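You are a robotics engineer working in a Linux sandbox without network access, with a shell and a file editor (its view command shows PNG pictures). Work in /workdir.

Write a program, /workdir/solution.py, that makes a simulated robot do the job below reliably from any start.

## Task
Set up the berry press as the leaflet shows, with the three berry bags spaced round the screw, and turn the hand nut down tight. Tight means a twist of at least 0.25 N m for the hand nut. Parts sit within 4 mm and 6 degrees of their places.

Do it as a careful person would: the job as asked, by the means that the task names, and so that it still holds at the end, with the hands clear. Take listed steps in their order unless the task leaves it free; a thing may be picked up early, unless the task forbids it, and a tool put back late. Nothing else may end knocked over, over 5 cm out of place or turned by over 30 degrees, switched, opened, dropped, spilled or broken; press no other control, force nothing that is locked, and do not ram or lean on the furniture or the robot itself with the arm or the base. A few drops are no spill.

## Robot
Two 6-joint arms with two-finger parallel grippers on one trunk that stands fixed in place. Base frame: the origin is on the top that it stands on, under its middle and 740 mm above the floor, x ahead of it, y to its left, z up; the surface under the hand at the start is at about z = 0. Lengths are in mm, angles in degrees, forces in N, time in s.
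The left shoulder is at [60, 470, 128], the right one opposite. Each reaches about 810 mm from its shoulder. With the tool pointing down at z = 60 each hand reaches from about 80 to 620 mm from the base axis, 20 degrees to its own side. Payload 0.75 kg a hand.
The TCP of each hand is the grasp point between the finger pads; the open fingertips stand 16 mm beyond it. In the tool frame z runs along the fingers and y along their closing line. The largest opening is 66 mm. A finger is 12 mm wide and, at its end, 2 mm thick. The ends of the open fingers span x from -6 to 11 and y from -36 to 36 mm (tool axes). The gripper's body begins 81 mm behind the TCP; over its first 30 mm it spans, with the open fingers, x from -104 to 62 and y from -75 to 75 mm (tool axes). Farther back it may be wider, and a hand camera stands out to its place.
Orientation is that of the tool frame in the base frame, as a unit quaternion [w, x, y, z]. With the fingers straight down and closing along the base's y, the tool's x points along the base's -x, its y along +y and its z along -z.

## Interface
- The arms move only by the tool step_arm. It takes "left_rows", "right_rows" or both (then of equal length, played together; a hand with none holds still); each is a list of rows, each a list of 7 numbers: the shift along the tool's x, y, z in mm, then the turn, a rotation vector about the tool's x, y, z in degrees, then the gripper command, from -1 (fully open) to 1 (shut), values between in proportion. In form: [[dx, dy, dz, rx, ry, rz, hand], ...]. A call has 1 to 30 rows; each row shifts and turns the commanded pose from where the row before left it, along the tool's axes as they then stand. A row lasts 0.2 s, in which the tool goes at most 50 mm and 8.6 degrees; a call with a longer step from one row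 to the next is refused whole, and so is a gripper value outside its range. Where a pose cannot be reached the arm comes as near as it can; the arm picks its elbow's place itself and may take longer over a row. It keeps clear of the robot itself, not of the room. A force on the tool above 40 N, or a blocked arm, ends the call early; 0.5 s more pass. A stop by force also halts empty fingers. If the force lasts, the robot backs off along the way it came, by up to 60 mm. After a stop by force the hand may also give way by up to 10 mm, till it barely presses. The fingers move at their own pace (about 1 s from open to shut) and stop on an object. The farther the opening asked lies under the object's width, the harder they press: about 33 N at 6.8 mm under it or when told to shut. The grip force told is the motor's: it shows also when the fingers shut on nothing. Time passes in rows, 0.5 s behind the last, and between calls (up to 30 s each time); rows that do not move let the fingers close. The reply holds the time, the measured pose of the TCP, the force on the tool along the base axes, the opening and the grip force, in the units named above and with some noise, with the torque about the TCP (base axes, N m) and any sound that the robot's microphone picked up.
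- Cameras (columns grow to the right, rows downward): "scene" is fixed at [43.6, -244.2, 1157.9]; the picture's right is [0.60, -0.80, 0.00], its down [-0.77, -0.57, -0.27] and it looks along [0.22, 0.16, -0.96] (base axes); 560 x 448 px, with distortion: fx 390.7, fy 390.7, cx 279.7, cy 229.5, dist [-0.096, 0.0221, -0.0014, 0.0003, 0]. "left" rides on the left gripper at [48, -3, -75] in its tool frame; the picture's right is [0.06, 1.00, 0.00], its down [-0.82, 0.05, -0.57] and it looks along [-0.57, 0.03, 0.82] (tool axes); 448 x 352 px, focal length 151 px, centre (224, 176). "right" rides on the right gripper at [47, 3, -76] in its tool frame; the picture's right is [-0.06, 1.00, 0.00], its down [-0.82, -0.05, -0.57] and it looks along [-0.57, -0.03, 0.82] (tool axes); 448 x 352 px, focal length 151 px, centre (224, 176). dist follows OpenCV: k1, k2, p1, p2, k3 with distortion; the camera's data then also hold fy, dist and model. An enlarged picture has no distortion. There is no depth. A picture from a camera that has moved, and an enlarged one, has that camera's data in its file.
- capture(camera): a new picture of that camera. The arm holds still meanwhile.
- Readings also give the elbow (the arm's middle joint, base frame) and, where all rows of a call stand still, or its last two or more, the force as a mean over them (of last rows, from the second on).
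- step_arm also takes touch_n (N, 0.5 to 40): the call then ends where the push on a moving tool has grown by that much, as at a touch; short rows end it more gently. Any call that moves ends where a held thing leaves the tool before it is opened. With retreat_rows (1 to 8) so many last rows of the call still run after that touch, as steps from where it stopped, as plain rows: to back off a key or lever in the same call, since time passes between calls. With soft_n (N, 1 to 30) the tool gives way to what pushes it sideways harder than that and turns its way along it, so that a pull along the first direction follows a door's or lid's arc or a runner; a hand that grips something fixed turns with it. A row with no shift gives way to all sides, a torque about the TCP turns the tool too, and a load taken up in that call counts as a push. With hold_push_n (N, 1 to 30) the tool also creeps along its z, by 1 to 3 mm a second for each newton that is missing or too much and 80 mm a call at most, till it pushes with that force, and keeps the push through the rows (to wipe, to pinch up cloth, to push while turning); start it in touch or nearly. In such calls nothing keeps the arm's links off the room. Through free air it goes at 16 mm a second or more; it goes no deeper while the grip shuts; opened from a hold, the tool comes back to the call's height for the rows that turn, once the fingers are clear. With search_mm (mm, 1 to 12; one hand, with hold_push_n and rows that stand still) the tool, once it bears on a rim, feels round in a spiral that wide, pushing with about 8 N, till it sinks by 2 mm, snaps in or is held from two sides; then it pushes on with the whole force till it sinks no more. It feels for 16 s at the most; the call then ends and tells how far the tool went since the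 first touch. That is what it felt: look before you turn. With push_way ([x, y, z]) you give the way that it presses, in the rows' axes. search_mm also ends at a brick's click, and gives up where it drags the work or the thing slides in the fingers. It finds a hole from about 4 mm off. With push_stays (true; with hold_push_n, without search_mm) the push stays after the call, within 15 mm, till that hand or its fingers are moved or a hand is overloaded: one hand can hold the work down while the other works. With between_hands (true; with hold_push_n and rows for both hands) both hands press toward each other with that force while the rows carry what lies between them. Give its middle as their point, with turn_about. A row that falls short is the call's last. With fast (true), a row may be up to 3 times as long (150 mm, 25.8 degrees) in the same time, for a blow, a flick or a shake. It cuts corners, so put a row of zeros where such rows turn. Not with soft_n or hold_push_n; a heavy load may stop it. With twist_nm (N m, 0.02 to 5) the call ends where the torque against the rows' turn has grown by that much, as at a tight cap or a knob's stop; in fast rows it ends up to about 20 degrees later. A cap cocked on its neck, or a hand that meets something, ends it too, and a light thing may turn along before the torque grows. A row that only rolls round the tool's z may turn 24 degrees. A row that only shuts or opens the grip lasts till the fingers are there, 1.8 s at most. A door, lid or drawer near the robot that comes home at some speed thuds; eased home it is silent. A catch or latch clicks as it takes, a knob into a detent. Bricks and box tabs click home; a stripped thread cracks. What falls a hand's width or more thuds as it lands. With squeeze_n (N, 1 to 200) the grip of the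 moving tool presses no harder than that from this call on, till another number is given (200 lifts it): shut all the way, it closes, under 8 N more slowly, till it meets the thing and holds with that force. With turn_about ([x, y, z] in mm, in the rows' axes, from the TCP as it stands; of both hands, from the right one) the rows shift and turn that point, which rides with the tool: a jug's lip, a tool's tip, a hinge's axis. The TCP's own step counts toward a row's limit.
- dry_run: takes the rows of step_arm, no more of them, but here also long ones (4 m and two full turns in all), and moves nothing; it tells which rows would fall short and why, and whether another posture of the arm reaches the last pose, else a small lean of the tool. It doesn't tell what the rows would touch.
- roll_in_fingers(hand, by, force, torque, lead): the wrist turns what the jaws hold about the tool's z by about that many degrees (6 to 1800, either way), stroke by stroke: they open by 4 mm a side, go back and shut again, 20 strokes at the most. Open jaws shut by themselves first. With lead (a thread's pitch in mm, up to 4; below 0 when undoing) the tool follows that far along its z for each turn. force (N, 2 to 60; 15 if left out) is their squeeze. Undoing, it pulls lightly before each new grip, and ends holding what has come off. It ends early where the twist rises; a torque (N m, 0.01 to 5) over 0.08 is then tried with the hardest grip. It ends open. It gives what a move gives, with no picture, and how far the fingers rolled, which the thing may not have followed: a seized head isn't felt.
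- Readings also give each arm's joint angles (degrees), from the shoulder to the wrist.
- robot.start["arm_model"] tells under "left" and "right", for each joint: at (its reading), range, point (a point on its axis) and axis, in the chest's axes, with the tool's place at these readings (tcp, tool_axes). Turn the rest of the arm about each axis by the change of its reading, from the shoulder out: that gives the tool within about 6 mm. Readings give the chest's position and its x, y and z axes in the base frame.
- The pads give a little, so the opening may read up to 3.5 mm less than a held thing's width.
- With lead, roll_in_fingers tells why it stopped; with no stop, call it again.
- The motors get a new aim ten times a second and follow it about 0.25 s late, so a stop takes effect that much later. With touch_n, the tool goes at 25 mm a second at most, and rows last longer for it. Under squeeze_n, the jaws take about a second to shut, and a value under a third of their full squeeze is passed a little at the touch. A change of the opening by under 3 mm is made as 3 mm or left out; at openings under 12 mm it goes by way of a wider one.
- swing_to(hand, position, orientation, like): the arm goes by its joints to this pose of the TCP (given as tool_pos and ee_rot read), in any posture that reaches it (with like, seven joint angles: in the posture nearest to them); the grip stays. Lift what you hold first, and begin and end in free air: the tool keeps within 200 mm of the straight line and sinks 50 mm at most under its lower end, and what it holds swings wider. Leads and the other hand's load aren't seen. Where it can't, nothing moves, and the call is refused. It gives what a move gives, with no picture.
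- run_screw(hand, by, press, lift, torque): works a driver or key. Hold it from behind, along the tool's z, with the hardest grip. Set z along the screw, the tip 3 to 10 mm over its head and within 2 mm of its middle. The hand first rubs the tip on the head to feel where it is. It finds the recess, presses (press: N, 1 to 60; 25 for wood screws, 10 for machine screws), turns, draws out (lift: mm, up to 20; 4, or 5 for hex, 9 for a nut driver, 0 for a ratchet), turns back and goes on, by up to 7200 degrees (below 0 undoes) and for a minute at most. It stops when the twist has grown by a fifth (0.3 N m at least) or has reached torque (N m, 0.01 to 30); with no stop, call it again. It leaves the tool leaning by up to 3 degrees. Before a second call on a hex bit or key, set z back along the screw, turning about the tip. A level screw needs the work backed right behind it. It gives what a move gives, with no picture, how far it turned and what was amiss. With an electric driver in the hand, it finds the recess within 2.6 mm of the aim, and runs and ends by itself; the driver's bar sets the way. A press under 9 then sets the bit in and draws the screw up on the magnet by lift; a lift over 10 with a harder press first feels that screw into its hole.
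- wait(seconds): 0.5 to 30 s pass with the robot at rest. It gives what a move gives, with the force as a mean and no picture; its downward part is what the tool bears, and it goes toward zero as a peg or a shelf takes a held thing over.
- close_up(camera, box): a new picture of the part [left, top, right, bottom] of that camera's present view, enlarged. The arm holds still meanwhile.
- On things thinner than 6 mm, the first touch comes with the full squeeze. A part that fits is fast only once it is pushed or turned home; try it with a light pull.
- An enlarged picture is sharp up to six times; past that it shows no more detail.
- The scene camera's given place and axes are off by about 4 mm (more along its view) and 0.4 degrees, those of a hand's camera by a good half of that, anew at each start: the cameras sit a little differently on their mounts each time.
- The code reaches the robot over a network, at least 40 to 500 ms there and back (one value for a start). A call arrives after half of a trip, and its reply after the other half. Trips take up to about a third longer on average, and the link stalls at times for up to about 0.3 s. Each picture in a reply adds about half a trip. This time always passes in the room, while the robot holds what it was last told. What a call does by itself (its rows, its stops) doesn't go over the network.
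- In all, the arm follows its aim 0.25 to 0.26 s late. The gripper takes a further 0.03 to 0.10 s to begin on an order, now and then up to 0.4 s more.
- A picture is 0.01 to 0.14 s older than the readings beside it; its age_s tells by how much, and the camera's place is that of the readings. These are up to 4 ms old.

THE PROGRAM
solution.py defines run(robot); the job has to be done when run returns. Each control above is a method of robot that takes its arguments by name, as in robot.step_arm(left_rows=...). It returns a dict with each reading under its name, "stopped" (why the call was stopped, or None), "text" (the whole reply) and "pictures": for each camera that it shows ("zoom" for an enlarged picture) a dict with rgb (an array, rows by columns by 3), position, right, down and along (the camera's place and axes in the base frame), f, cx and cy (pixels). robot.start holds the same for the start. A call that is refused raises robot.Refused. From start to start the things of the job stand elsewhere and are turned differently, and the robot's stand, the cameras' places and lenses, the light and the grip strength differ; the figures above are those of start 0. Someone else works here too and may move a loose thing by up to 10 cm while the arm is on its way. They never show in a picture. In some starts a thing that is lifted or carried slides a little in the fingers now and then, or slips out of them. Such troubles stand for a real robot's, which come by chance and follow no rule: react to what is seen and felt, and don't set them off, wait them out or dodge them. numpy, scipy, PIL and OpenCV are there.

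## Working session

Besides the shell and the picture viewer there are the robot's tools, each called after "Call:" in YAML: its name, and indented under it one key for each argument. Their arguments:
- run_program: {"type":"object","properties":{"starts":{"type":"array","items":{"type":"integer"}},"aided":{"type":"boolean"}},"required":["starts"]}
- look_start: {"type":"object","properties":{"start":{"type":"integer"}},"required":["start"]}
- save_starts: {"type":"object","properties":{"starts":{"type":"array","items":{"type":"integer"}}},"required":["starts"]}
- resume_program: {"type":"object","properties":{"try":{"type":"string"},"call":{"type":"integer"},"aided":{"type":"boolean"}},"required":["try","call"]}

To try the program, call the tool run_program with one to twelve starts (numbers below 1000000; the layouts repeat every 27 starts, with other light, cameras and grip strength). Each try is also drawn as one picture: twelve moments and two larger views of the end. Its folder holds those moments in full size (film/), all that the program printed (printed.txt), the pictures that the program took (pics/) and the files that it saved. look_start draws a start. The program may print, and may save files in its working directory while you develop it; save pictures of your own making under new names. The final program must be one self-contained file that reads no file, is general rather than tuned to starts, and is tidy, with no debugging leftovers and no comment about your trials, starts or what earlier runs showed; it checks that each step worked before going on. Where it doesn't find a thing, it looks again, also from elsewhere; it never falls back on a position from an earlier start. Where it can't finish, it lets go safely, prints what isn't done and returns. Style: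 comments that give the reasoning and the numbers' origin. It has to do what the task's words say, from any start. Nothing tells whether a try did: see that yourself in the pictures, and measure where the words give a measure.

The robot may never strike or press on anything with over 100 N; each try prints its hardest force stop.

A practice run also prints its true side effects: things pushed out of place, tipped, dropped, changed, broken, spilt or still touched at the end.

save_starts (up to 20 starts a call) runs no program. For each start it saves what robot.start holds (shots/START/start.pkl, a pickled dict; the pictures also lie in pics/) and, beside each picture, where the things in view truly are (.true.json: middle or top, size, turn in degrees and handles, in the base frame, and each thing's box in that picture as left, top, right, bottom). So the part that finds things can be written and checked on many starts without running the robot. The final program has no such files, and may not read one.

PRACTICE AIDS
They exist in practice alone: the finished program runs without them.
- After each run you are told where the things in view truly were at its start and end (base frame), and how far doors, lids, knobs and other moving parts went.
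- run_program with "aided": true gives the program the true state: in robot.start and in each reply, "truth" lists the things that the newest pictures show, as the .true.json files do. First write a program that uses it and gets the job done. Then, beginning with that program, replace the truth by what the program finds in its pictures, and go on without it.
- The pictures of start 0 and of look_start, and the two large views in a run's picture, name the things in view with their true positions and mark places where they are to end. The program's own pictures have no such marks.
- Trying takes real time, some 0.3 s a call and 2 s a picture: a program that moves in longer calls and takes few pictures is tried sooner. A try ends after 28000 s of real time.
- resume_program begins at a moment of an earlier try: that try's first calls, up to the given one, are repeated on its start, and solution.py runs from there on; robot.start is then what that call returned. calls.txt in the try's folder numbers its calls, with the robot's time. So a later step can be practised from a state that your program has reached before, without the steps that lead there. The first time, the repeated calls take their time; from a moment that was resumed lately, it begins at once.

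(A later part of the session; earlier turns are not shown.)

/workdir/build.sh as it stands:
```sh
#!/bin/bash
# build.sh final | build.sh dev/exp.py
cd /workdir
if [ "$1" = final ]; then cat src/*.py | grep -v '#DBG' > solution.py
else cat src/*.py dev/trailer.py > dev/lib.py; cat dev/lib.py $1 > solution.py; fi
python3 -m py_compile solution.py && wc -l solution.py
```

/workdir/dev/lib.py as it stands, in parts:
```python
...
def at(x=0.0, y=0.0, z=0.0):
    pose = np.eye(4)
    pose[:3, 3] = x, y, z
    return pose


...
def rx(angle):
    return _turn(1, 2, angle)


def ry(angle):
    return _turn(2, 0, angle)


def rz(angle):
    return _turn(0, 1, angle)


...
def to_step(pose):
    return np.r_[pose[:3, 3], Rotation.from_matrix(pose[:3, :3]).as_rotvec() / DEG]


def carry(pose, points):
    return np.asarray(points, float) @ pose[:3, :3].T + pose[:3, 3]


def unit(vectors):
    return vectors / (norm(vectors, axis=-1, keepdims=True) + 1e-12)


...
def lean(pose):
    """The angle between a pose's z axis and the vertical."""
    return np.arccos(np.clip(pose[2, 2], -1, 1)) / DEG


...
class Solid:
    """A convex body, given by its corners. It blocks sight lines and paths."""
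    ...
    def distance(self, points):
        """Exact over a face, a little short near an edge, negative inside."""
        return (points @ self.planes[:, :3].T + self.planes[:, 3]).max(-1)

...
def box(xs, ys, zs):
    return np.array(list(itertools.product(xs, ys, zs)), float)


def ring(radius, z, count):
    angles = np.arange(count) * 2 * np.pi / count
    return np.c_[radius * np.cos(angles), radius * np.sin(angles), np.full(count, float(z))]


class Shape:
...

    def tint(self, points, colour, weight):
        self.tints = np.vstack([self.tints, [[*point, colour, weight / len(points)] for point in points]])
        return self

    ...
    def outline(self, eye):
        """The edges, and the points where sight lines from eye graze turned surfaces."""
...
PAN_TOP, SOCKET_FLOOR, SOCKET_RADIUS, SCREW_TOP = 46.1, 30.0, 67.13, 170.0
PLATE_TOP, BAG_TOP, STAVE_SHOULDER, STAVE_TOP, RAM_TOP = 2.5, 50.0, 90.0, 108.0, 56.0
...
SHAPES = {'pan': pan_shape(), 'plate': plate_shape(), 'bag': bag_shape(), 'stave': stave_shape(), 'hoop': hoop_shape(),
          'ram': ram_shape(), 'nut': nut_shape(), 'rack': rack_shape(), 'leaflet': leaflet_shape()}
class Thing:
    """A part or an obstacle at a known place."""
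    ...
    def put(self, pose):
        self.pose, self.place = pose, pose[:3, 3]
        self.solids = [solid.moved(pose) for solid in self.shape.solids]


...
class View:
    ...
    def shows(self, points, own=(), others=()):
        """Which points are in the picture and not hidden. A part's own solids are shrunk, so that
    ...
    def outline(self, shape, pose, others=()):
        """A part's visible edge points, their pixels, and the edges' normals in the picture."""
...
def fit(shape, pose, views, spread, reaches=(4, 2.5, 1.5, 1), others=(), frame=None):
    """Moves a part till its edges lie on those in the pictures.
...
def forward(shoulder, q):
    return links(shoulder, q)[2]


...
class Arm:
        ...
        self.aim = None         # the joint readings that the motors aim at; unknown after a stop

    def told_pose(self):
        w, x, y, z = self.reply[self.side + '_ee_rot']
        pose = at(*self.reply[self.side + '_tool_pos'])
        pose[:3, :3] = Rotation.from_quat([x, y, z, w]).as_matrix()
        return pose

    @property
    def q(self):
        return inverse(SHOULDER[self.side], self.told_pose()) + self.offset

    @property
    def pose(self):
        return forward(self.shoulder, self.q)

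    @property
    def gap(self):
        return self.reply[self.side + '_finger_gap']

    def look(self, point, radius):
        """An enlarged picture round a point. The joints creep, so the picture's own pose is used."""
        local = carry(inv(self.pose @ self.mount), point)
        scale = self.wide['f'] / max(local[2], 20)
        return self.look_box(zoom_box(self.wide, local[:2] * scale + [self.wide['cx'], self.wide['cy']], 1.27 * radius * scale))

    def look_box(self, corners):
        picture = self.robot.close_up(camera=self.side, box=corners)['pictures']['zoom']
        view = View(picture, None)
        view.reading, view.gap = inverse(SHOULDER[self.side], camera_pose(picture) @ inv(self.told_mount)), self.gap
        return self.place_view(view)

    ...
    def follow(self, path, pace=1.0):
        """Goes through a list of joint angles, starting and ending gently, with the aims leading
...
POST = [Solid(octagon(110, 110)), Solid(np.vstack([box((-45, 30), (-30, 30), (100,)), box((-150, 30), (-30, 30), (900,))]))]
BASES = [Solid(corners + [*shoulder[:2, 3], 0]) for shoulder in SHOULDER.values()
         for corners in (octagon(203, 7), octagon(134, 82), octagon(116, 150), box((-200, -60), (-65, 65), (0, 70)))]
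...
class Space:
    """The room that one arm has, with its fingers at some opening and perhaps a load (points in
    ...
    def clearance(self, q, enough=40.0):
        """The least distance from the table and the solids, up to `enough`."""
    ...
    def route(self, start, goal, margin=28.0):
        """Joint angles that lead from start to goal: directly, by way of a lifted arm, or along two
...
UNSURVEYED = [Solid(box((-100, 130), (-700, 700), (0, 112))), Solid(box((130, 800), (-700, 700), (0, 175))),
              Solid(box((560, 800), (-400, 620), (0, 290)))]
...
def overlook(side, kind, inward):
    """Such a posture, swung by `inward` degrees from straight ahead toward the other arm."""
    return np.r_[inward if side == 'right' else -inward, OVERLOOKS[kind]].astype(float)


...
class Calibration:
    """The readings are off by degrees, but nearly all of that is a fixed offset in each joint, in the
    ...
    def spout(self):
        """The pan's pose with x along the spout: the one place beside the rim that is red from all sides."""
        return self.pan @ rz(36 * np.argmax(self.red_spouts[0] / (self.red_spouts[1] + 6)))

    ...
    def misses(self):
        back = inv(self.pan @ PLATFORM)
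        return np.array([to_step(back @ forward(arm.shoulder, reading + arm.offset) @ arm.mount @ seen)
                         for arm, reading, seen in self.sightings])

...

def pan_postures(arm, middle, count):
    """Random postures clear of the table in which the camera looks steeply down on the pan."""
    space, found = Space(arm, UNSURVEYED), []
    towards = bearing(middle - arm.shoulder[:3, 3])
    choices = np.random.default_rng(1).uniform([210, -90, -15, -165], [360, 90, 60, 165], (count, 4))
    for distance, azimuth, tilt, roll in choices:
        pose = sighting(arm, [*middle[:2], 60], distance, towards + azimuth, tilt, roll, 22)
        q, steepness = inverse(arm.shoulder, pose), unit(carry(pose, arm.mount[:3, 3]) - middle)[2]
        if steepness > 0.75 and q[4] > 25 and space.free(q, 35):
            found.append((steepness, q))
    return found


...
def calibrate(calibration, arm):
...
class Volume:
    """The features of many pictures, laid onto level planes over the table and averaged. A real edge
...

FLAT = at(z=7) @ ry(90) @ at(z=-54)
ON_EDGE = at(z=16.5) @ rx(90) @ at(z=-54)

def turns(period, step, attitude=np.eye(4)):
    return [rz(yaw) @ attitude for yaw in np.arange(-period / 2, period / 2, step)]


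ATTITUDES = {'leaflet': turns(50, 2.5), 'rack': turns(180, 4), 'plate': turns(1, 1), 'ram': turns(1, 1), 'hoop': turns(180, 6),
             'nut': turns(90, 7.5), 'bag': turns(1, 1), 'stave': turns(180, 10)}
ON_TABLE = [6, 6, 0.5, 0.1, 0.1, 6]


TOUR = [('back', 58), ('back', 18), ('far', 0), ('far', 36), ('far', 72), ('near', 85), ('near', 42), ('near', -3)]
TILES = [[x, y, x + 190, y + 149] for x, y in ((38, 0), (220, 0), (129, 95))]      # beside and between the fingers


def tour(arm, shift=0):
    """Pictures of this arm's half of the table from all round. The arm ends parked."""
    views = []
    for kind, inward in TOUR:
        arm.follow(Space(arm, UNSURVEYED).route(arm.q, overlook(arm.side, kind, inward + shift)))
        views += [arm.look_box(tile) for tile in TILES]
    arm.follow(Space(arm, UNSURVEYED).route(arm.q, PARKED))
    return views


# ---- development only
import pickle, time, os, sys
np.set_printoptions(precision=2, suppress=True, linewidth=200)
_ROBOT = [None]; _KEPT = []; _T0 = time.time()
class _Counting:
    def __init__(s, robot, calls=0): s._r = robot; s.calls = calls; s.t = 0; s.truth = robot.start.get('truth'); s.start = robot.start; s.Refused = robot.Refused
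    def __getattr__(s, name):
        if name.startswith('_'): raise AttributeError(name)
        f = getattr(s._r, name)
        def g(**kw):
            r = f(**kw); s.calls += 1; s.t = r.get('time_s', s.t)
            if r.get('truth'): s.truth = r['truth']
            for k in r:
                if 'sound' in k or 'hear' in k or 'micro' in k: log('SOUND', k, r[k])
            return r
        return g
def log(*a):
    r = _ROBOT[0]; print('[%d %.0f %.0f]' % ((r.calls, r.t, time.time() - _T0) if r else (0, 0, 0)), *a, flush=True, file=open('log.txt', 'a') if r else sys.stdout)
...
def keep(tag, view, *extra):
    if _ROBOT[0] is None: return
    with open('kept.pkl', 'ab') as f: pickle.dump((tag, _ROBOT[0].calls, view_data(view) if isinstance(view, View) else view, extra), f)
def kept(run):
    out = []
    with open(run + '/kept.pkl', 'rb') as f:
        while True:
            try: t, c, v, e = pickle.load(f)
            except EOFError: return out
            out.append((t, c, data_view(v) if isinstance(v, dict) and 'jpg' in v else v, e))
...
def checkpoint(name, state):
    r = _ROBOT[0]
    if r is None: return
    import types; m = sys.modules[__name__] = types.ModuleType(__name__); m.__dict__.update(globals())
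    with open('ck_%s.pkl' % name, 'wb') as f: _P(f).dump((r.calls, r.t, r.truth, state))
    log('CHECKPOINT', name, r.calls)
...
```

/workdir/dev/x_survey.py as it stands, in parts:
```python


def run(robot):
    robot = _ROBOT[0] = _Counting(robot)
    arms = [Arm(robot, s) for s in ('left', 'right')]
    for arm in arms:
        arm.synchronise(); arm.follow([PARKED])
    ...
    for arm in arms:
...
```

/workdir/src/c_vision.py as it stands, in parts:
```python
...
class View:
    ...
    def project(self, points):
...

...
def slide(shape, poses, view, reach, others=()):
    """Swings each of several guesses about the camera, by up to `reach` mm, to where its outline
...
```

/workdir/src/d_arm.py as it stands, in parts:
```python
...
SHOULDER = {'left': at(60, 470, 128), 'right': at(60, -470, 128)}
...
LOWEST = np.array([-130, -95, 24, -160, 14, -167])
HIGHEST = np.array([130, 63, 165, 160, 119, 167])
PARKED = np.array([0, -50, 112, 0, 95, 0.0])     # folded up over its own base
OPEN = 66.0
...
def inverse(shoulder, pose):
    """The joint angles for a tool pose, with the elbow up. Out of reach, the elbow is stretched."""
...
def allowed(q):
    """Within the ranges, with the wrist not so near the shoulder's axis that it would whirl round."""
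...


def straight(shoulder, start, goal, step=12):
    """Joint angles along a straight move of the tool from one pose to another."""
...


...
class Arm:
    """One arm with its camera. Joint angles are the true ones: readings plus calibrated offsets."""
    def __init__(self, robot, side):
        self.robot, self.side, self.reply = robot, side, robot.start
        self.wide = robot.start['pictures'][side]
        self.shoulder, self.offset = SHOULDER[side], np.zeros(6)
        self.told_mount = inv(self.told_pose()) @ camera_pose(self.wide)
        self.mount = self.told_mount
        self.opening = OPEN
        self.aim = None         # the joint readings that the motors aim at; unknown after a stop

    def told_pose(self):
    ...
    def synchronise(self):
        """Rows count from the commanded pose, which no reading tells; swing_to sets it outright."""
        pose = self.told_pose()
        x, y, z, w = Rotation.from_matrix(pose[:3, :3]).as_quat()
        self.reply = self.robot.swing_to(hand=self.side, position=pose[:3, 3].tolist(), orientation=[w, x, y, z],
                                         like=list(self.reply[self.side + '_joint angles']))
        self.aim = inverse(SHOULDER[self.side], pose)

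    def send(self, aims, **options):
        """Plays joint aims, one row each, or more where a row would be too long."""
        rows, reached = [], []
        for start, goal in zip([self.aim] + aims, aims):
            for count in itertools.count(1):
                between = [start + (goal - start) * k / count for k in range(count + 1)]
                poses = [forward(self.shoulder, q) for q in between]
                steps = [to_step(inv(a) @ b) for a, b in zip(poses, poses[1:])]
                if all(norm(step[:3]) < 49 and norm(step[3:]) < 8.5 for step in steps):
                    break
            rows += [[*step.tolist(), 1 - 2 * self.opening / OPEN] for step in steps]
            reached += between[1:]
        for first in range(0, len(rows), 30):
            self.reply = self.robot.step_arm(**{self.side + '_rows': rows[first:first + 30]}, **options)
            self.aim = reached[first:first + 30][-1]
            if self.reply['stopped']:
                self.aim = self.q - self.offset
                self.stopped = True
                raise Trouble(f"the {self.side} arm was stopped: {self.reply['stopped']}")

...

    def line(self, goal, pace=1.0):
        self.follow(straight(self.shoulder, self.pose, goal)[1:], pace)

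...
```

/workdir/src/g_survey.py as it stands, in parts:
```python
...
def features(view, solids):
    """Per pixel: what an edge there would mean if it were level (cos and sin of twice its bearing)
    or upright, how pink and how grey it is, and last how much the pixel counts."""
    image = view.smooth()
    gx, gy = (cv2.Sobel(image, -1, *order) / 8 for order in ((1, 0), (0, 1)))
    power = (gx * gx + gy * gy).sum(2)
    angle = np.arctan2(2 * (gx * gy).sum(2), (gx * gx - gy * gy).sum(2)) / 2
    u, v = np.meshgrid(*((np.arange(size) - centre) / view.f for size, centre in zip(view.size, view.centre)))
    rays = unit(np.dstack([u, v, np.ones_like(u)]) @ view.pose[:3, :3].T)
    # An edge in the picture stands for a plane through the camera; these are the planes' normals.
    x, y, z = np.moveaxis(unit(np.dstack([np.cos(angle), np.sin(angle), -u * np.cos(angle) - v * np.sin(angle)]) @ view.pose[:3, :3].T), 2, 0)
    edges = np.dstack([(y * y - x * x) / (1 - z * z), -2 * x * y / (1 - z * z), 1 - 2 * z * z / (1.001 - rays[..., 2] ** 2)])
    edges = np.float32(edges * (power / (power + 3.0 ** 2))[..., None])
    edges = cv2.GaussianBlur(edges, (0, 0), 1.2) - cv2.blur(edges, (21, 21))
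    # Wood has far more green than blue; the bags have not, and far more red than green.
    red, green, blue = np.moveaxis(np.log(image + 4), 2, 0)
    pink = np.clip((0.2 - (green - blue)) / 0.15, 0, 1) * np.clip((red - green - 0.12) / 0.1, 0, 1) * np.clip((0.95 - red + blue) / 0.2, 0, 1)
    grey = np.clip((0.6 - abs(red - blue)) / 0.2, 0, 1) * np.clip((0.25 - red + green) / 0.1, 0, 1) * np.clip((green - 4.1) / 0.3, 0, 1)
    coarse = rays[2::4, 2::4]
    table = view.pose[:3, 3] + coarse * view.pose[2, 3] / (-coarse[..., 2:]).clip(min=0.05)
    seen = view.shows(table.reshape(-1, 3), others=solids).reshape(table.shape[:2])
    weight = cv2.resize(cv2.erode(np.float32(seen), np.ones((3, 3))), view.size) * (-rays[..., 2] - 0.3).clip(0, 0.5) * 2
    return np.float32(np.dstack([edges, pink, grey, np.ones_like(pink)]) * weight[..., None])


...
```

View /workdir/m1.png

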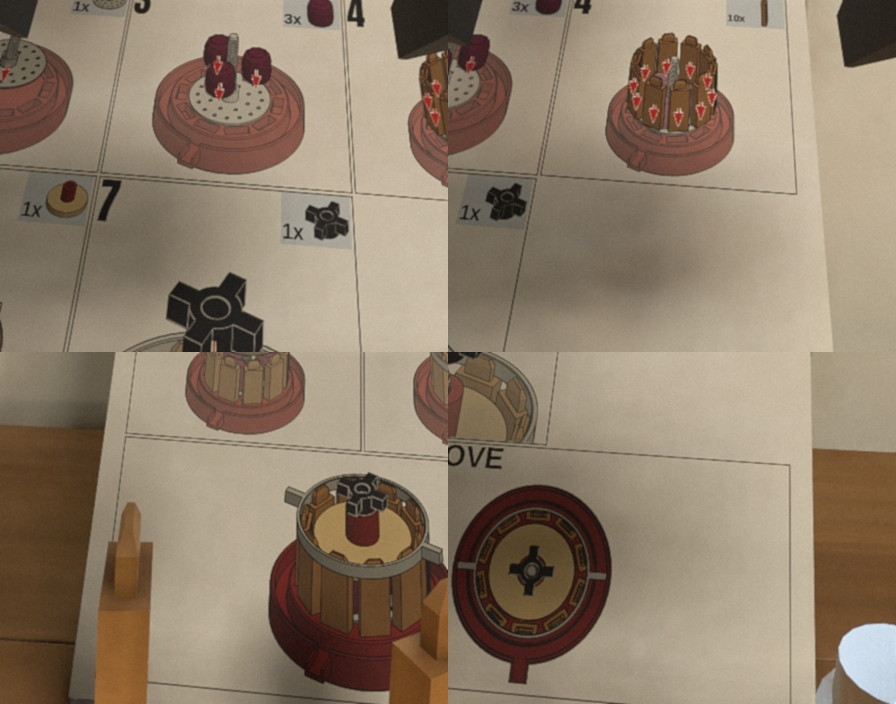

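```bash
cd /workdir; python3 - <<'E'
p='src/g_survey.py'; s=open(p).read()
i=s.index('FLAT = at(z=7)')
s=s[:i]+'''def turns(period, step, attitude=np.eye(4)):
    return [rz(yaw) @ attitude for yaw in np.arange(-period / 2, period / 2, step)]


# Big and plain things first: what has been found is no longer mistaken for something else.
ATTITUDES = {'leaflet': turns(50, 2.5), 'rack': turns(180, 4), 'plate': turns(1, 1), 'ram': turns(1, 1),
             'hoop': turns(180, 6), 'nut': turns(90, 7.5), 'bag': turns(1, 1), 'stave': turns(180, 10)}
# A stave may also lie flat, on edge, or with its tenon up on another one; a bag on its side.
FALLEN = {'stave': [turns(360, 7.5, at(z=z) @ tip @ at(z=-54))
                    for z, tip in ((7, ry(90)), (16.5, rx(90)), (18, ry(77)), (25, ry(69)))],
          'bag': [turns(180, 30, at(z=21.8) @ ry(90) @ at(z=-25))]}
ON_TABLE, ANYHOW = [6, 6, 1, 0.2, 0.2, 6], [6, 6, 4, 6, 6, 6]
TABLE = Solid(box((-110, 770), (-590, 690), (-50, 300)))
SURE, DOUBTFUL = 0.62, 0.36     # real parts meet 0.7 to 0.95 of their edge points, the wood's grain 0.2 to 0.45


def solids_of(things):
    return [solid for thing in things for solid in thing.solids]


def overlap(a, b):
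    """Whether two things would take up the same room."""
    for one, other in ((a, b), (b, a)):
        points = carry(one.pose, one.shape.edges[:, :3])
        if np.any([solid.distance(points) < -2 for solid in other.solids], 0).mean() > 0.03:
            return True
    return False


def weigh(kind, score, pose, views, others):
    """Fits a guess in the pictures that show it best. Returns how sure it is, and the thing."""
    shape, solids = SHAPES[kind], solids_of(others) + POST + BASES
    if TABLE.distance(pose[:3, 3]) > 0 or any(overlap(Thing(kind, pose), other) for other in others):
        return 0.0, None
    middle = carry(pose, shape.middle)
    near = sorted((view for view in views if view.shows(middle[None])[0]), key=lambda view: norm(view.pose[:3, 3] - middle))[:9]
    near.sort(key=lambda view: -len(view.outline(shape, pose, solids)[0]) * view.f / norm(view.pose[:3, 3] - middle))
    pose, share, _ = fit(shape, pose, near[:5], ON_TABLE if lean(pose) < 5 else ANYHOW, (4, 3, 2, 1.5), solids, at(*middle))
    # The lumpy bags and the leaflet are told by their colour: they score over 1.1, all else under 0.9.
    return {'bag': 0.6 * score, 'leaflet': 0.65 * score}.get(kind, share), Thing(kind, pose)


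def identify(views, known, wanted):
    """Finds so many things of each kind. Also returns the places that need a closer look."""
    found, doubts, volume = [], [], Volume(views, solids_of(known) + POST + BASES)
    for fallen in (False, True):
        for kind in ATTITUDES:
            missing = wanted.get(kind, 0) - sum(thing.kind == kind for thing in found)
            if missing <= 0:
                continue
            if kind == 'stave':
                volume = Volume(views, solids_of(known + found) + POST + BASES)
            peaks = [peak for attitudes in [ATTITUDES[kind]] + FALLEN.get(kind, []) * fallen
                     for peak in volume.peaks(SHAPES[kind], attitudes, missing + (1 if kind == 'leaflet' else 5))]
            queue = [(weigh(kind, *peak, views, known + found)[0], peak) for peak in peaks]
            while missing and queue:
                # Each find may hide or explain the next, so the best is weighed again in its turn.
                queue.sort(key=lambda entry: entry[0])
                before, peak = queue.pop()
                sureness, thing = weigh(kind, *peak, views, known + found)
                if queue and sureness < min(before, queue[-1][0]) - 0.02:
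                    queue.append((sureness, peak))
                elif sureness > SURE:
                    found.append(thing)
                    missing -= 1
                    doubts += [thing.middle] * (lean(thing.pose) > 5 or sureness < 0.68)
                    log('  found', kind, '%.2f %.2f' % (peak[0], sureness), thing.middle, 'lean %.0f' % lean(thing.pose)) if lean(thing.pose) > 5 or sureness < 0.7 else 0  #DBG
                elif sureness > DOUBTFUL and fallen:
                    doubts.append(thing.middle)
    return found, doubts


TOUR = [('back', 75), ('back', 20), ('back', -10), ('far', 5), ('far', 35), ('far', 60),
        ('near', 95), ('near', 70), ('near', 45), ('near', 20), ('near', -5), ('near', -30)]
TILES = [[x, y, x + 190, y + 149] for x, y in ((38, 0), (220, 0), (129, 95))]      # beside and between the fingers


def tour(arm, shift=0):
    """Pictures of this arm's half of the table from all round."""
    views = []
    for kind, inward in TOUR:
        arm.follow(Space(arm, UNSURVEYED).route(arm.q, overlook(arm.side, kind, inward + shift)))
        views += [arm.look_box(tile) for tile in TILES]
    return views


def closer_looks(arm, point):
    """Up to three pictures of a place, from near by and from different sides."""
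    postures, views = [q for _, q in sighting_postures(arm, point, 400)], []
    sides = np.array([unit(carry(forward(arm.shoulder, q), arm.mount[:3, 3]) - point) for q in postures])
    merit = np.array([-abs(q - arm.q).max() / 1000 for q in postures])
    apart = np.full(len(postures), 0.6)
    for _ in range(min(3, len(postures))):
        best = (merit + apart).argmax()
        apart = np.minimum(apart, norm(sides - sides[best], axis=1))
        arm.follow(Space(arm, UNSURVEYED).route(arm.q, postures[best]))
        views.append(arm.look(point, 110))
    return views
'''
open(p,'w').write(s)

p='src/f_calib.py'; s=open(p).read()
s=s.replace('''def pan_postures(arm, middle, count):
    """Random postures clear of the table in which the camera looks steeply down on the pan."""''','''def sighting_postures(arm, middle, count):
    """Random postures clear of the table in which the camera looks steeply down on a place."""''').replace('pan_postures','sighting_postures')
open(p,'w').write(s)
p='src/b_shapes.py'; s=open(p).read()
s=s.replace('''    def tint(self, points, colour, weight):''','''    @property
    def middle(self):
        corners = np.vstack([solid.corners for solid in self.solids])
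        return (corners.min(0) + corners.max(0)) / 2

    def tint(self, points, colour, weight):''')
s=s.replace("self.pose, self.place = pose, pose[:3, 3]","self.pose, self.middle = pose, carry(pose, self.shape.middle)")
open(p,'w').write(s)
E
./build.sh dev/x_survey.py; cat > dev/t_sur.py <<'E'
from lib import *
import sys
for run in sys.argv[1:]:
    K=kept('../runs/'+run); pan,T2,T=K[-1][3]; V=[v for t,c,v,e in K if t=='survey']; t0=time.time(); print('==',run)
    found,doubts=identify(V,[Thing('pan',pan)],dict(leaflet=1,rack=1,plate=1,ram=1,hoop=1,nut=1,bag=3,stave=10))
    tr=np.array([t['centre'] for t in T+T2 if t['name']=='stave'])
    print(len(found),[int(norm(tr-t.middle,axis=1).min()) for t in found if t.kind=='stave'],np.round(doubts).tolist(),'%.0f s'%(time.time()-t0))
E
cd dev; python3 t_sur.py 020_start{0,2,7,11} > /tmp/a.txt & python3 t_sur.py 020_start{12,13,1,3} 013_start8 > /tmp/b.txt; wait; cat /tmp/a.txt /tmp/b.txt
```

```text
1107 solution.py
== 020_start0
== 020_start12Traceback (most recent call last):
  File "/workdir/dev/t_sur.py", line 5, in <module>
    found,doubts=identify(V,[Thing('pan',pan)],dict(leaflet=1,rack=1,plate=1,ram=1,hoop=1,nut=1,bag=3,stave=10))
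                 ~~~~~~~~^^^^^^^^^^^^^^^^^^^^^^^^^^^^^^^^^^^^^^^^^^^^^^^^^^^^^^^^^^^^^^^^^^^^^^^^^^^^^^^^^^^^^^^
  File "/workdir/dev/lib.py", line 996, in identify
    doubts += [thing.middle] * (lean(thing.pose) > 5 or sureness < 0.68)
              ~~~~~~~~~~~~~~~^~~~~~~~~~~~~~~~~~~~~~~~~~~~~~~~~~~~~~~~~~~
TypeError: can't multiply sequence by non-int of type 'numpy.bool'
Traceback (most recent call last):
  File "/workdir/dev/t_sur.py", line 5, in <module>
    found,doubts=identify(V,[Thing('pan',pan)],dict(leaflet=1,rack=1,plate=1,ram=1,hoop=1,nut=1,bag=3,stave=10))
                 ~~~~~~~~^^^^^^^^^^^^^^^^^^^^^^^^^^^^^^^^^^^^^^^^^^^^^^^^^^^^^^^^^^^^^^^^^^^^^^^^^^^^^^^^^^^^^^^
  File "/workdir/dev/lib.py", line 996, in identify
    doubts += [thing.middle] * (lean(thing.pose) > 5 or sureness < 0.68)
              ~~~~~~~~~~~~~~~^~~~~~~~~~~~~~~~~~~~~~~~~~~~~~~~~~~~~~~~~~~
TypeError: can't multiply sequence by non-int of type 'numpy.bool'
```

```bash
cd /workdir; python3 - <<'E'
p='src/g_survey.py'; s=open(p).read()
s=s.replace("""                    doubts += [thing.middle] * (lean(thing.pose) > 5 or sureness < 0.68)
""","""                    if lean(thing.pose) > 5 or sureness < 0.68:
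                        doubts.append(thing.middle)
""")
open(p,'w').write(s)
E
./build.sh dev/x_survey.py; cd dev; python3 t_sur.py 020_start{0,2,7,11} > /tmp/a.txt & python3 t_sur.py 020_start{12,13,1,3} 013_start8 > /tmp/b.txt; wait; cat /tmp/a.txt /tmp/b.txt
```

```text
1108 solution.py
== 020_start0
19 [7, 4, 4, 4, 5, 7, 6, 6, 5, 3] [] 17 s
== 020_start2
[0 0 0]   found stave 0.10 0.86 [187.89 374.47  23.39] lean 72
[0 0 0]   found stave 0.11 0.79 [285.93 278.58  16.47] lean 90
[0 0 0]   found stave 0.09 0.86 [236.37 348.53  27.93] lean 67
19 [1, 1, 1, 1, 1, 2, 1, 1, 1, 1] [[188.0, 374.0, 23.0], [286.0, 279.0, 16.0], [236.0, 349.0, 28.0]] 29 s
== 020_start7
[0 0 0]   found stave 0.17 0.83 [181.02 336.57   7.24] lean 90
18 [3, 3, 3, 3, 4, 3, 3, 4, 3] [[181.0, 337.0, 7.0], [441.0, 112.0, 55.0], [181.0, 337.0, 14.0], [116.0, 175.0, 3.0], [135.0, -252.0, 4.0], [67.0, -246.0, 5.0], [118.0, -184.0, 6.0], [136.0, -244.0, 16.0], [732.0, 551.0, 17.0], [307.0, 613.0, 55.0], [90.0, -192.0, 55.0], [321.0, 599.0, 16.0]] 32 s
== 020_start11
[0 0 0]   found stave 0.12 0.82 [114.42 304.6    7.08] lean 90
18 [4, 3, 4, 5, 2, 4, 3, 4, 3] [[114.0, 305.0, 7.0], [118.0, 323.0, 6.0], [114.0, 305.0, 15.0], [286.0, 689.0, 14.0], [232.0, 653.0, 55.0], [119.0, 322.0, 17.0], [166.0, -119.0, 6.0], [282.0, 663.0, 8.0]] 31 s
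== 020_start12
[0 0 0]   found stave 0.11 0.78 [209.56 532.19  18.29] lean 89
18 [2, 1, 2, 1, 1, 1, 1, 2, 2] [[210.0, 532.0, 18.0], [480.0, 188.0, 55.0], [208.0, 516.0, 18.0], [474.0, -567.0, 1.0], [577.0, -512.0, 17.0], [143.0, -49.0, 55.0], [144.0, -108.0, 16.0], [186.0, -89.0, 7.0], [145.0, -129.0, 17.0]] 30 s
== 020_start13
[0 0 0]   found stave 0.14 0.68 [376.48 231.85  55.16] lean 0
[0 0 0]   found stave 0.12 0.83 [ 37.25 311.94   6.88] lean 90
18 [3, 2, 3, 3, 4, 3, 3, 3, 3] [[37.0, 312.0, 7.0], [50.0, 326.0, 7.0], [38.0, 312.0, 15.0], [141.0, -45.0, 54.0]] 29 s
== 020_start1
19 [2, 1, 2, 3, 1, 2, 2, 2, 1, 2] [] 28 s
== 020_start3
18 [0, 1, 1, 1, 1, 0, 1, 1, 2] [[577.0, -508.0, 24.0], [580.0, -510.0, 17.0], [143.0, -71.0, 55.0], [186.0, -81.0, 17.0]] 28 s
== 013_start8
[0 0 0]   found plate 0.53 0.66 [ 425.51 -333.98   11.19] lean 0
[0 0 0]   found nut 0.13 0.63 [104.15  75.98  12.11] lean 0
[0 0 0]   found stave 0.11 0.70 [245.75 397.48  57.18] lean 0
[0 0 0]   found stave 0.15 0.70 [204.81 194.44  54.97] lean 0
[0 0 0]   found stave 0.13 0.64 [427.02 275.55  54.3 ] lean 0
[0 0 0]   found stave 0.10 0.64 [227.9  533.45  55.94] lean 0
[0 0 0]   found stave 0.15 0.64 [189.17 347.4    8.56] lean 89
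16 [3, 4, 3, 3, 1, 3, 1] [[426.0, -334.0, 11.0], [104.0, 76.0, 12.0], [427.0, 276.0, 54.0], [228.0, 533.0, 56.0], [189.0, 347.0, 9.0], [419.0, 332.0, 55.0], [310.0, 493.0, 55.0], [176.0, 459.0, 56.0], [189.0, 346.0, 16.0], [121.0, -41.0, 10.0], [746.0, -530.0, 18.0], [121.0, -30.0, 10.0], [138.0, 10.0, 16.0]] 24 s
```

```bash
cd /workdir; python3 - <<'E'
p='src/d_arm.py'; s=open(p).read()
i=s.index("    def line(self, goal, pace=1.0):")
s=s[:i]+'''    def line(self, *goals, pace=1.0):
        """Takes the tool through these poses in straight moves."""
        self.follow([q for a, b in zip((self.pose, *goals), goals) for q in straight(self.shoulder, a, b)[1:]], pace)

    def miss(self, goal, point):
        """How far a point that rides with the tool is from where the goal would have it."""
        return carry(self.pose, point) - carry(goal, point)

    def come_down(self, goal, point, tolerance):
        """The joints stick and slip by a millimetre or two, so small corrections only make them hunt.
        Instead the last stretch down is repeated, with the aim shifted against the miss. Returns that shift."""
        shift = np.zeros(3)
        self.line(goal, pace=0.4)
        for _ in range(6):
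            miss = self.miss(goal, point)
            log('    miss', miss)  #DBG
            if norm(miss[:2]) < tolerance and abs(miss[2]) < 2.5:
                break
            shift -= 0.6 * miss.clip(-5, 5)
            self.line(at(*shift + [0, 0, 12]) @ goal, at(*shift) @ goal, pace=0.25)
        return at(*shift)

    def set_opening(self, opening, squeeze=None):
        self.opening = opening
        self.send([self.aim], **({} if squeeze is None else {'squeeze_n': squeeze}))
'''
s=s.replace("""                self.aim = self.q - self.offset
                self.stopped = True
""","""                self.aim, self.adrift = self.q - self.offset, True
""")
s=s.replace("""        self.aim = None         # the joint readings that the motors aim at; unknown after a stop
""","""        # The joint readings that the motors aim at. At the start and after a stop they are a guess.
        self.aim, self.adrift = self.q, True
""")
s=s.replace("""        self.aim = inverse(SHOULDER[self.side], pose)
""","""        self.aim, self.adrift = inverse(SHOULDER[self.side], pose), False
""")
open(p,'w').write(s)

p='src/g_survey.py'; s=open(p).read()
s=s.replace('''    # Wood has far more green than blue; the bags have not, and far more red than green.
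    red, green, blue = np.moveaxis(np.log(image + 4), 2, 0)
    pink = np.clip((0.2 - (green - blue)) / 0.15, 0, 1) * np.clip((red - green - 0.12) / 0.1, 0, 1) * np.clip((0.95 - red + blue) / 0.2, 0, 1)
    grey = np.clip((0.6 - abs(red - blue)) / 0.2, 0, 1) * np.clip((0.25 - red + green) / 0.1, 0, 1) * np.clip((green - 4.1) / 0.3, 0, 1)
''','''    pink, grey = pinkness(image), greyness(image)
''')
s=s.replace("doubts.append(thing.middle)\n                    log","doubts.append((1, thing.middle))\n                    log").replace("                    doubts.append(thing.middle)\n    return found, doubts","                    doubts.append((sureness, thing.middle))\n    return found, [place for _, place in sorted(doubts, key=lambda doubt: -doubt[0])]")
open(p,'w').write(s)

p='src/c_vision.py'; s=open(p).read()
s+='''

def pinkness(rgb):
    """Near 1 on the bags: they have far more red than green, but about as much blue."""
    red, green, blue = np.moveaxis(np.log(rgb + 4.0), -1, 0)
    return (np.clip((0.2 - green + blue) / 0.15, 0, 1) * np.clip((red - green - 0.12) / 0.1, 0, 1)
            * np.clip((0.95 - red + blue) / 0.2, 0, 1))


def greyness(rgb):
    """Near 1 on bright steel and paper, under a warm or a cold light."""
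    red, green, blue = np.moveaxis(np.log(rgb + 4.0), -1, 0)
    return (np.clip((0.6 - abs(red - blue)) / 0.2, 0, 1) * np.clip((0.25 - red + green) / 0.1, 0, 1)
            * np.clip((green - 4.1) / 0.3, 0, 1))


def match(kind, guess, views, spread, others, frame):
    """Fits a part from a guess that is within a few mm. Returns how sure that is, and the pose."""
    shape = SHAPES[kind]
    pose, share, count = fit(shape, guess, views, spread, (5, 3, 2, 1.2, 0.8), others, frame)
    if kind == 'bag':       # too lumpy for its outline to be met closely
        points, colours = carry(pose, np.vstack([ring(17, z, 12) for z in (10, 25, 40)])), np.zeros((0, 3))
        for view in views:
            u, v = view.project(points[view.shows(points, others=others)]).round().astype(int).T
            colours = np.vstack([colours, view.rgb[v, u]])
        share = pinkness(colours).sum() / (len(colours) + 2)
    return share * min(1, count / 20), pose


def locate(thing, view, others, reach=14):
    """Where a thing at rest is, if within `reach` of where it was taken to be, and how sure that is."""
    eye, spread = view.pose[:3, 3], [4, 4, 2.5] + ([0.4, 0.4, 5] if lean(thing.pose) < 5 else [3, 3, 5])
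    guesses = [thing.pose]
    for swung in slide(thing.shape, guesses, view, reach, others):
        ray = carry(swung, thing.shape.middle) - eye
        guesses.append(at(*eye + ray * (thing.middle[2] - eye[2]) / ray[2] - thing.middle) @ thing.pose)
    return max((match(thing.kind, guess, [view], spread, others, at(*carry(guess, thing.shape.middle))) for guess in guesses),
               key=lambda pair: pair[0])
'''
open(p,'w').write(s)
E
cat > src/h_plan.py <<'E'


# ---------------------------------------------------------------- grips and places

PAD = np.array([3, 0, 9.0])     # the middle of the fingertips' faces, in the tool frame
HOVER = 55                      # so far above a grip the fingertips clear the part, and the camera sees it


class Grip:
    """A way to hold a part: the tool's pose in the part's frame. With no tilt the fingers point down
    the part's z; with a tilt they lean toward `azimuth`, and above 0 the camera is then underneath."""

    def __init__(self, point, azimuth, tilt, width, cost=0.0):
        self.pose = at(*point) @ rz(azimuth) @ ry(180 - tilt) @ at(*-PAD)
        self.width, self.cost = width, cost + abs(tilt) / 10 + (tilt < 0)
        self.opening, self.release = min(width + 17, OPEN), min(width + 10, OPEN)
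        self.name = (np.round(point).tolist(), azimuth, tilt)  #DBG


STEEP, FLAT = (0, 10, 20, 30, -10, -20, -30), (45, 60, 75, 90, -45, -60, -75, -90)
GRIPS = {
    # Tilted, so that the screw comes up through the hub beside the gripper's body.
    'plate': [Grip((0, 0, 13.5), 0, tilt, 25, abs(tilt - 42) / 8) for tilt in (35, 42, 50, 57)],
    'bag': [Grip((0, 0, 31), 0, tilt, 43) for tilt in STEEP + (45, -45)] + [Grip((0, 0, 26), 0, tilt, 43) for tilt in (60, 90)],
    # By the wide faces, high enough to keep the inner finger above the bags. One that lies flat
    # shows only its narrow faces, and the fingertips must stay off the table.
    'stave': [Grip((0, 0, 79), 90, tilt, 14) for tilt in STEEP + FLAT]
             + [Grip((-4.5 * np.sign(tilt), 0, 72), 0, tilt, 33, 1) for tilt in FLAT],
    # By the wall, where the inner finger comes between two tenons.
    'hoop': [Grip(carry(rz(angle), [74.1, 0, 9.5]), angle + side, tilt, 4.2, abs(angle) / 100)
             for angle in (-72, -36, 36, 72) for side in (-90, 90) for tilt in (0, 10, 20, -10, -20)],
    'ram': [Grip((0, 0, 46), 0, tilt, 38) for tilt in STEEP + (40, 50)],
    'nut': [Grip((0, 0, 16), 0, tilt, 56.8) for tilt in (0, 7, 14, 21, 28, 40)]}
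# The turns about its z that leave a part the same.
TWINS = {'plate': turns(360, 15), 'bag': turns(360, 15), 'stave': turns(360, 180), 'hoop': turns(360, 180),
         'ram': turns(360, 15), 'nut': turns(360, 90)}


class Seat:
    """Where a part is to go: its pose, how far it slides in after the first touch, and the points
    (in its own axes) that it passes on the way there. From the last of them the camera looks."""

    def __init__(self, kind, pose, depth=0.0, ways=((0, 0, 30),), in_press=True):
        self.kind, self.pose, self.depth, self.in_press = kind, pose, depth, in_press
        self.ways = [at(*pose[:3, :3] @ way) for way in ways]
        self.twins = turns(360, 15) if kind == 'nut' or not in_press else TWINS[kind]


def seats(kind, pan):
    """The places that the leaflet shows. Bags and staves come in from outside, so the arm need not reach
    over their neighbours. A bag's middle is 35.5 mm out: 1 mm off the plate's hub, 3 mm off the staves."""
    def over_screw(z):
        return [Seat(kind, pan @ at(z=z), SCREW_TOP - z, [(0, 0, SCREW_TOP - z + 22)])]

    if kind == 'bag':
        return [Seat(kind, pan @ rz(120 * k) @ at(35.5, 0, PAN_TOP + PLATE_TOP), 0, [(25, 0, 60), (4, 0, 22)]) for k in range(3)]
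    if kind == 'stave':
        return [Seat(kind, pan @ rz(36 * k) @ at(SOCKET_RADIUS, 0, SOCKET_FLOOR), PAN_TOP - SOCKET_FLOOR, [(28, 0, 55), (0, 0, 32)])
                for k in range(10)]
    if kind == 'hoop':
        return [Seat(kind, pan @ at(z=SOCKET_FLOOR + STAVE_SHOULDER) @ rz(90), STAVE_TOP - STAVE_SHOULDER, [(0, 0, 70), (0, 0, 34)])]
    return over_screw({'plate': PAN_TOP, 'ram': PAN_TOP + PLATE_TOP + BAG_TOP, 'nut': SCREW_TOP}[kind])


def strain(space, tools):
    """What it costs to pass these tool poses: infinite if one is out of reach or nearly touches
    something, and more the tighter it gets or the nearer the arm comes to being stretched."""
    postures = []
    for tool in tools:
        postures.append(inverse(space.shoulder, tool))
        if not allowed(postures[-1]) or abs(postures[-1] - postures[0]).max() > 60:
            return np.inf
    room = 12.0
    for q in postures:
        room = space.clearance(q, room)
        if room < 2:
            return np.inf
    postures = np.array(postures)
    margin = np.minimum(postures - LOWEST, HIGHEST - postures).min(0)
    return ((12 - room) / 4) ** 2 + (((20 - margin).clip(min=0) / 12) ** 2).sum() + abs(postures[:, 5]).max() / 300


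class Move:
    """One arm takes a thing, with one grip, to a seat. `start` and `end` are the thing's poses."""

    def __init__(self, cost, arm, thing, grip, start, seat, end):
        self.cost, self.arm, self.thing, self.grip, self.start, self.seat, self.end = cost, arm, thing, grip, start, seat, end


class Planner:
    """Finds the easiest moves while nothing on the table changes."""

    def __init__(self, arms, things):
        self.arms, self.things, self.memory = arms, things, {}

    def _easiest(self, arm, grip, where, but, gap, poses, shifts):
        if (arm, grip, where) not in self.memory:
            if (arm, but, gap) not in self.memory:
                self.memory[arm, but, gap] = Space(arm, solids_of(thing for thing in self.things if thing is not but), gap)
            costs = [strain(self.memory[arm, but, gap], [shift @ pose @ grip.pose for shift in shifts]) for pose in poses]
            self.memory[arm, grip, where] = min(costs), poses[np.argmin(costs)]
        return self.memory[arm, grip, where]

    def taking(self, arm, grip, thing, but=None):
        return self._easiest(arm, grip, thing, but or thing, grip.opening, [thing.pose @ twin for twin in TWINS[thing.kind]],
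                             [at(z=z) for z in (HOVER, 0, 18, 36)])

    def putting(self, arm, grip, seat, but):
        top = max(seat.ways[-1][2, 3], HOVER)
        return self._easiest(arm, grip, seat, None if seat.in_press else but, grip.release, [seat.pose @ twin for twin in seat.twins],
                             seat.ways + [at(z=z) for z in np.linspace(0, top, 4)])

    def direct(self, things, seats, but=None):
        """The easiest move of one of the things to one of the seats, or None."""
        best = None
        for grip in sorted(GRIPS[seats[0].kind], key=lambda grip: grip.cost):
            for arm, thing in itertools.product(self.arms, things):
                if best and grip.cost > best.cost:
                    return best
                first, start = self.taking(arm, grip, thing, but)
                for seat in seats if first < np.inf else ():
                    second, end = self.putting(arm, grip, seat, but or thing)
                    if grip.cost + first + second < (best.cost if best else np.inf):
                        best = Move(grip.cost + first + second, arm, thing, grip, start, seat, end)
        return best

    def spots(self, thing):
        """Free places on the table, the roomiest in the arms' common reach first."""
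        grid = np.mgrid[130:500:30, -420:421:30, 20:21].reshape(3, -1).T
        solids = solids_of(other for other in self.things if other is not thing) + POST + BASES
        room = np.min([solid.distance(grid) for solid in solids], 0) - norm(np.vstack([s.corners[:, :2] for s in thing.shape.solids]), axis=1).max()
        reach = np.max([norm(grid[:, :2] - arm.shoulder[:2, 3], axis=1) for arm in self.arms], 0)
        order = np.argsort(reach.clip(min=480) - 2 * room.clip(max=60))
        return [Seat(thing.kind, at(*grid[k, :2]), in_press=False) for k in order if room[k] > 18]

    def relay(self, things, seats, stops):
        """The first of two moves, by way of one of the stops, for the other arm or another grip to go on from."""
        best = None
        for stop in stops:
            first = self.direct(things, [stop])
            second = first and self.direct([Thing(stop.kind, first.end)], seats, first.thing)
            if second and (not best or first.cost + second.cost + 8 < best.cost):
                best, best.cost = first, first.cost + second.cost + 8
        return best
E
cat > dev/x_survey.py <<'E'


def run(robot):
    robot = _ROBOT[0] = _Counting(robot)
    job = Job(robot)
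    job.prepare()
    checkpoint('cal', job)
    keep('end', None, job.pan.pose, robot.truth, robot.start.get('truth'))
E
cat > src/i_job.py <<'E'


# ---------------------------------------------------------------- the job

STEPS = {'plate': 1, 'bag': 3, 'stave': 10, 'hoop': 1, 'ram': 1, 'nut': 1}      # in the leaflet's order


class Job:
    def __init__(self, robot):
        self.robot, self.arms = robot, [Arm(robot, side) for side in ('left', 'right')]
        self.pan, self.fitted, self.loose = None, [], []
        self.working = None     # the one arm that isn't parked

    @property
    def things(self):
        return [self.pan] + self.fitted + self.loose

    def use(self, arm):
        """One arm works at a time; the other is folded up over its base."""
        if self.working not in (None, arm):
            solids = solids_of(self.things) if self.loose else UNSURVEYED
            self.working.follow(Space(self.working, solids, self.working.gap).route(self.working.q, PARKED))
        self.working = arm

    def prepare(self):
        for arm in self.arms:
            arm.synchronise()
            arm.follow([PARKED])
        calibration = Calibration(self.arms)
        for arm in self.arms:
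            self.use(arm)
            calibrate(calibration, arm)
        self.pan = Thing('pan', calibration.spout())
        log('rms', np.sqrt((calibration.misses() ** 2).mean(0)), calibration.values, to_step(self.pan.pose))  #DBG
        self.survey()

    def survey(self):
        """Finds all that is not yet in the press. What is missing is sought again from other places."""
        wanted = {kind: count - sum(thing.kind == kind for thing in self.fitted) for kind, count in STEPS.items()}
        wanted.update(rack=1, leaflet=1)
        views, visited, self.loose = [], [], []
        for shift in (0, None, 11, None, None):
            if shift is not None:
                for arm in sorted(self.arms, key=lambda arm: arm is not self.working):
                    self.use(arm)
                    views += tour(arm, shift)
            found, doubts = identify(views, [self.pan] + self.fitted, wanted)
            log('survey', len(found), 'of', sum(wanted.values()), np.round(doubts).tolist())  #DBG
            fresh = 0
            for place in doubts:
                if fresh < 5 and all(norm(place - seen) > 45 for seen in visited):
                    self.use(min(self.arms, key=lambda arm: norm(place - arm.shoulder[:3, 3])))
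                    views += closer_looks(self.working, place)
                    visited.append(place)
                    fresh += 1
            if not fresh and len(found) == sum(wanted.values()):
                break
        self.loose = found
        for view in views: keep('survey', view)  #DBG
        log('things', *['%s %s' % (thing.kind, thing.middle.round()) for thing in found])  #DBG
E
./build.sh dev/x_survey.py; sed -n '/^def identify/,/^TOUR/p' src/g_survey.py | tail -16
```

```text
1359 solution.py
                before, peak = queue.pop()
                sureness, thing = weigh(kind, *peak, views, known + found)
                if queue and sureness < min(before, queue[-1][0]) - 0.02:
                    queue.append((sureness, peak))
                elif sureness > SURE:
                    found.append(thing)
                    missing -= 1
                    if lean(thing.pose) > 5 or sureness < 0.68:
                        doubts.append((1, thing.middle))
                    log('  found', kind, '%.2f %.2f' % (peak[0], sureness), thing.middle, 'lean %.0f' % lean(thing.pose)) if lean(thing.pose) > 5 or sureness < 0.7 else 0  #DBG
                elif sureness > DOUBTFUL and fallen:
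                    doubts.append((sureness, thing.middle))
    return found, [place for _, place in sorted(doubts, key=lambda doubt: -doubt[0])]


TOUR = [('back', 75), ('back', 20), ('back', -10), ('far', 5), ('far', 35), ('far', 60),
```

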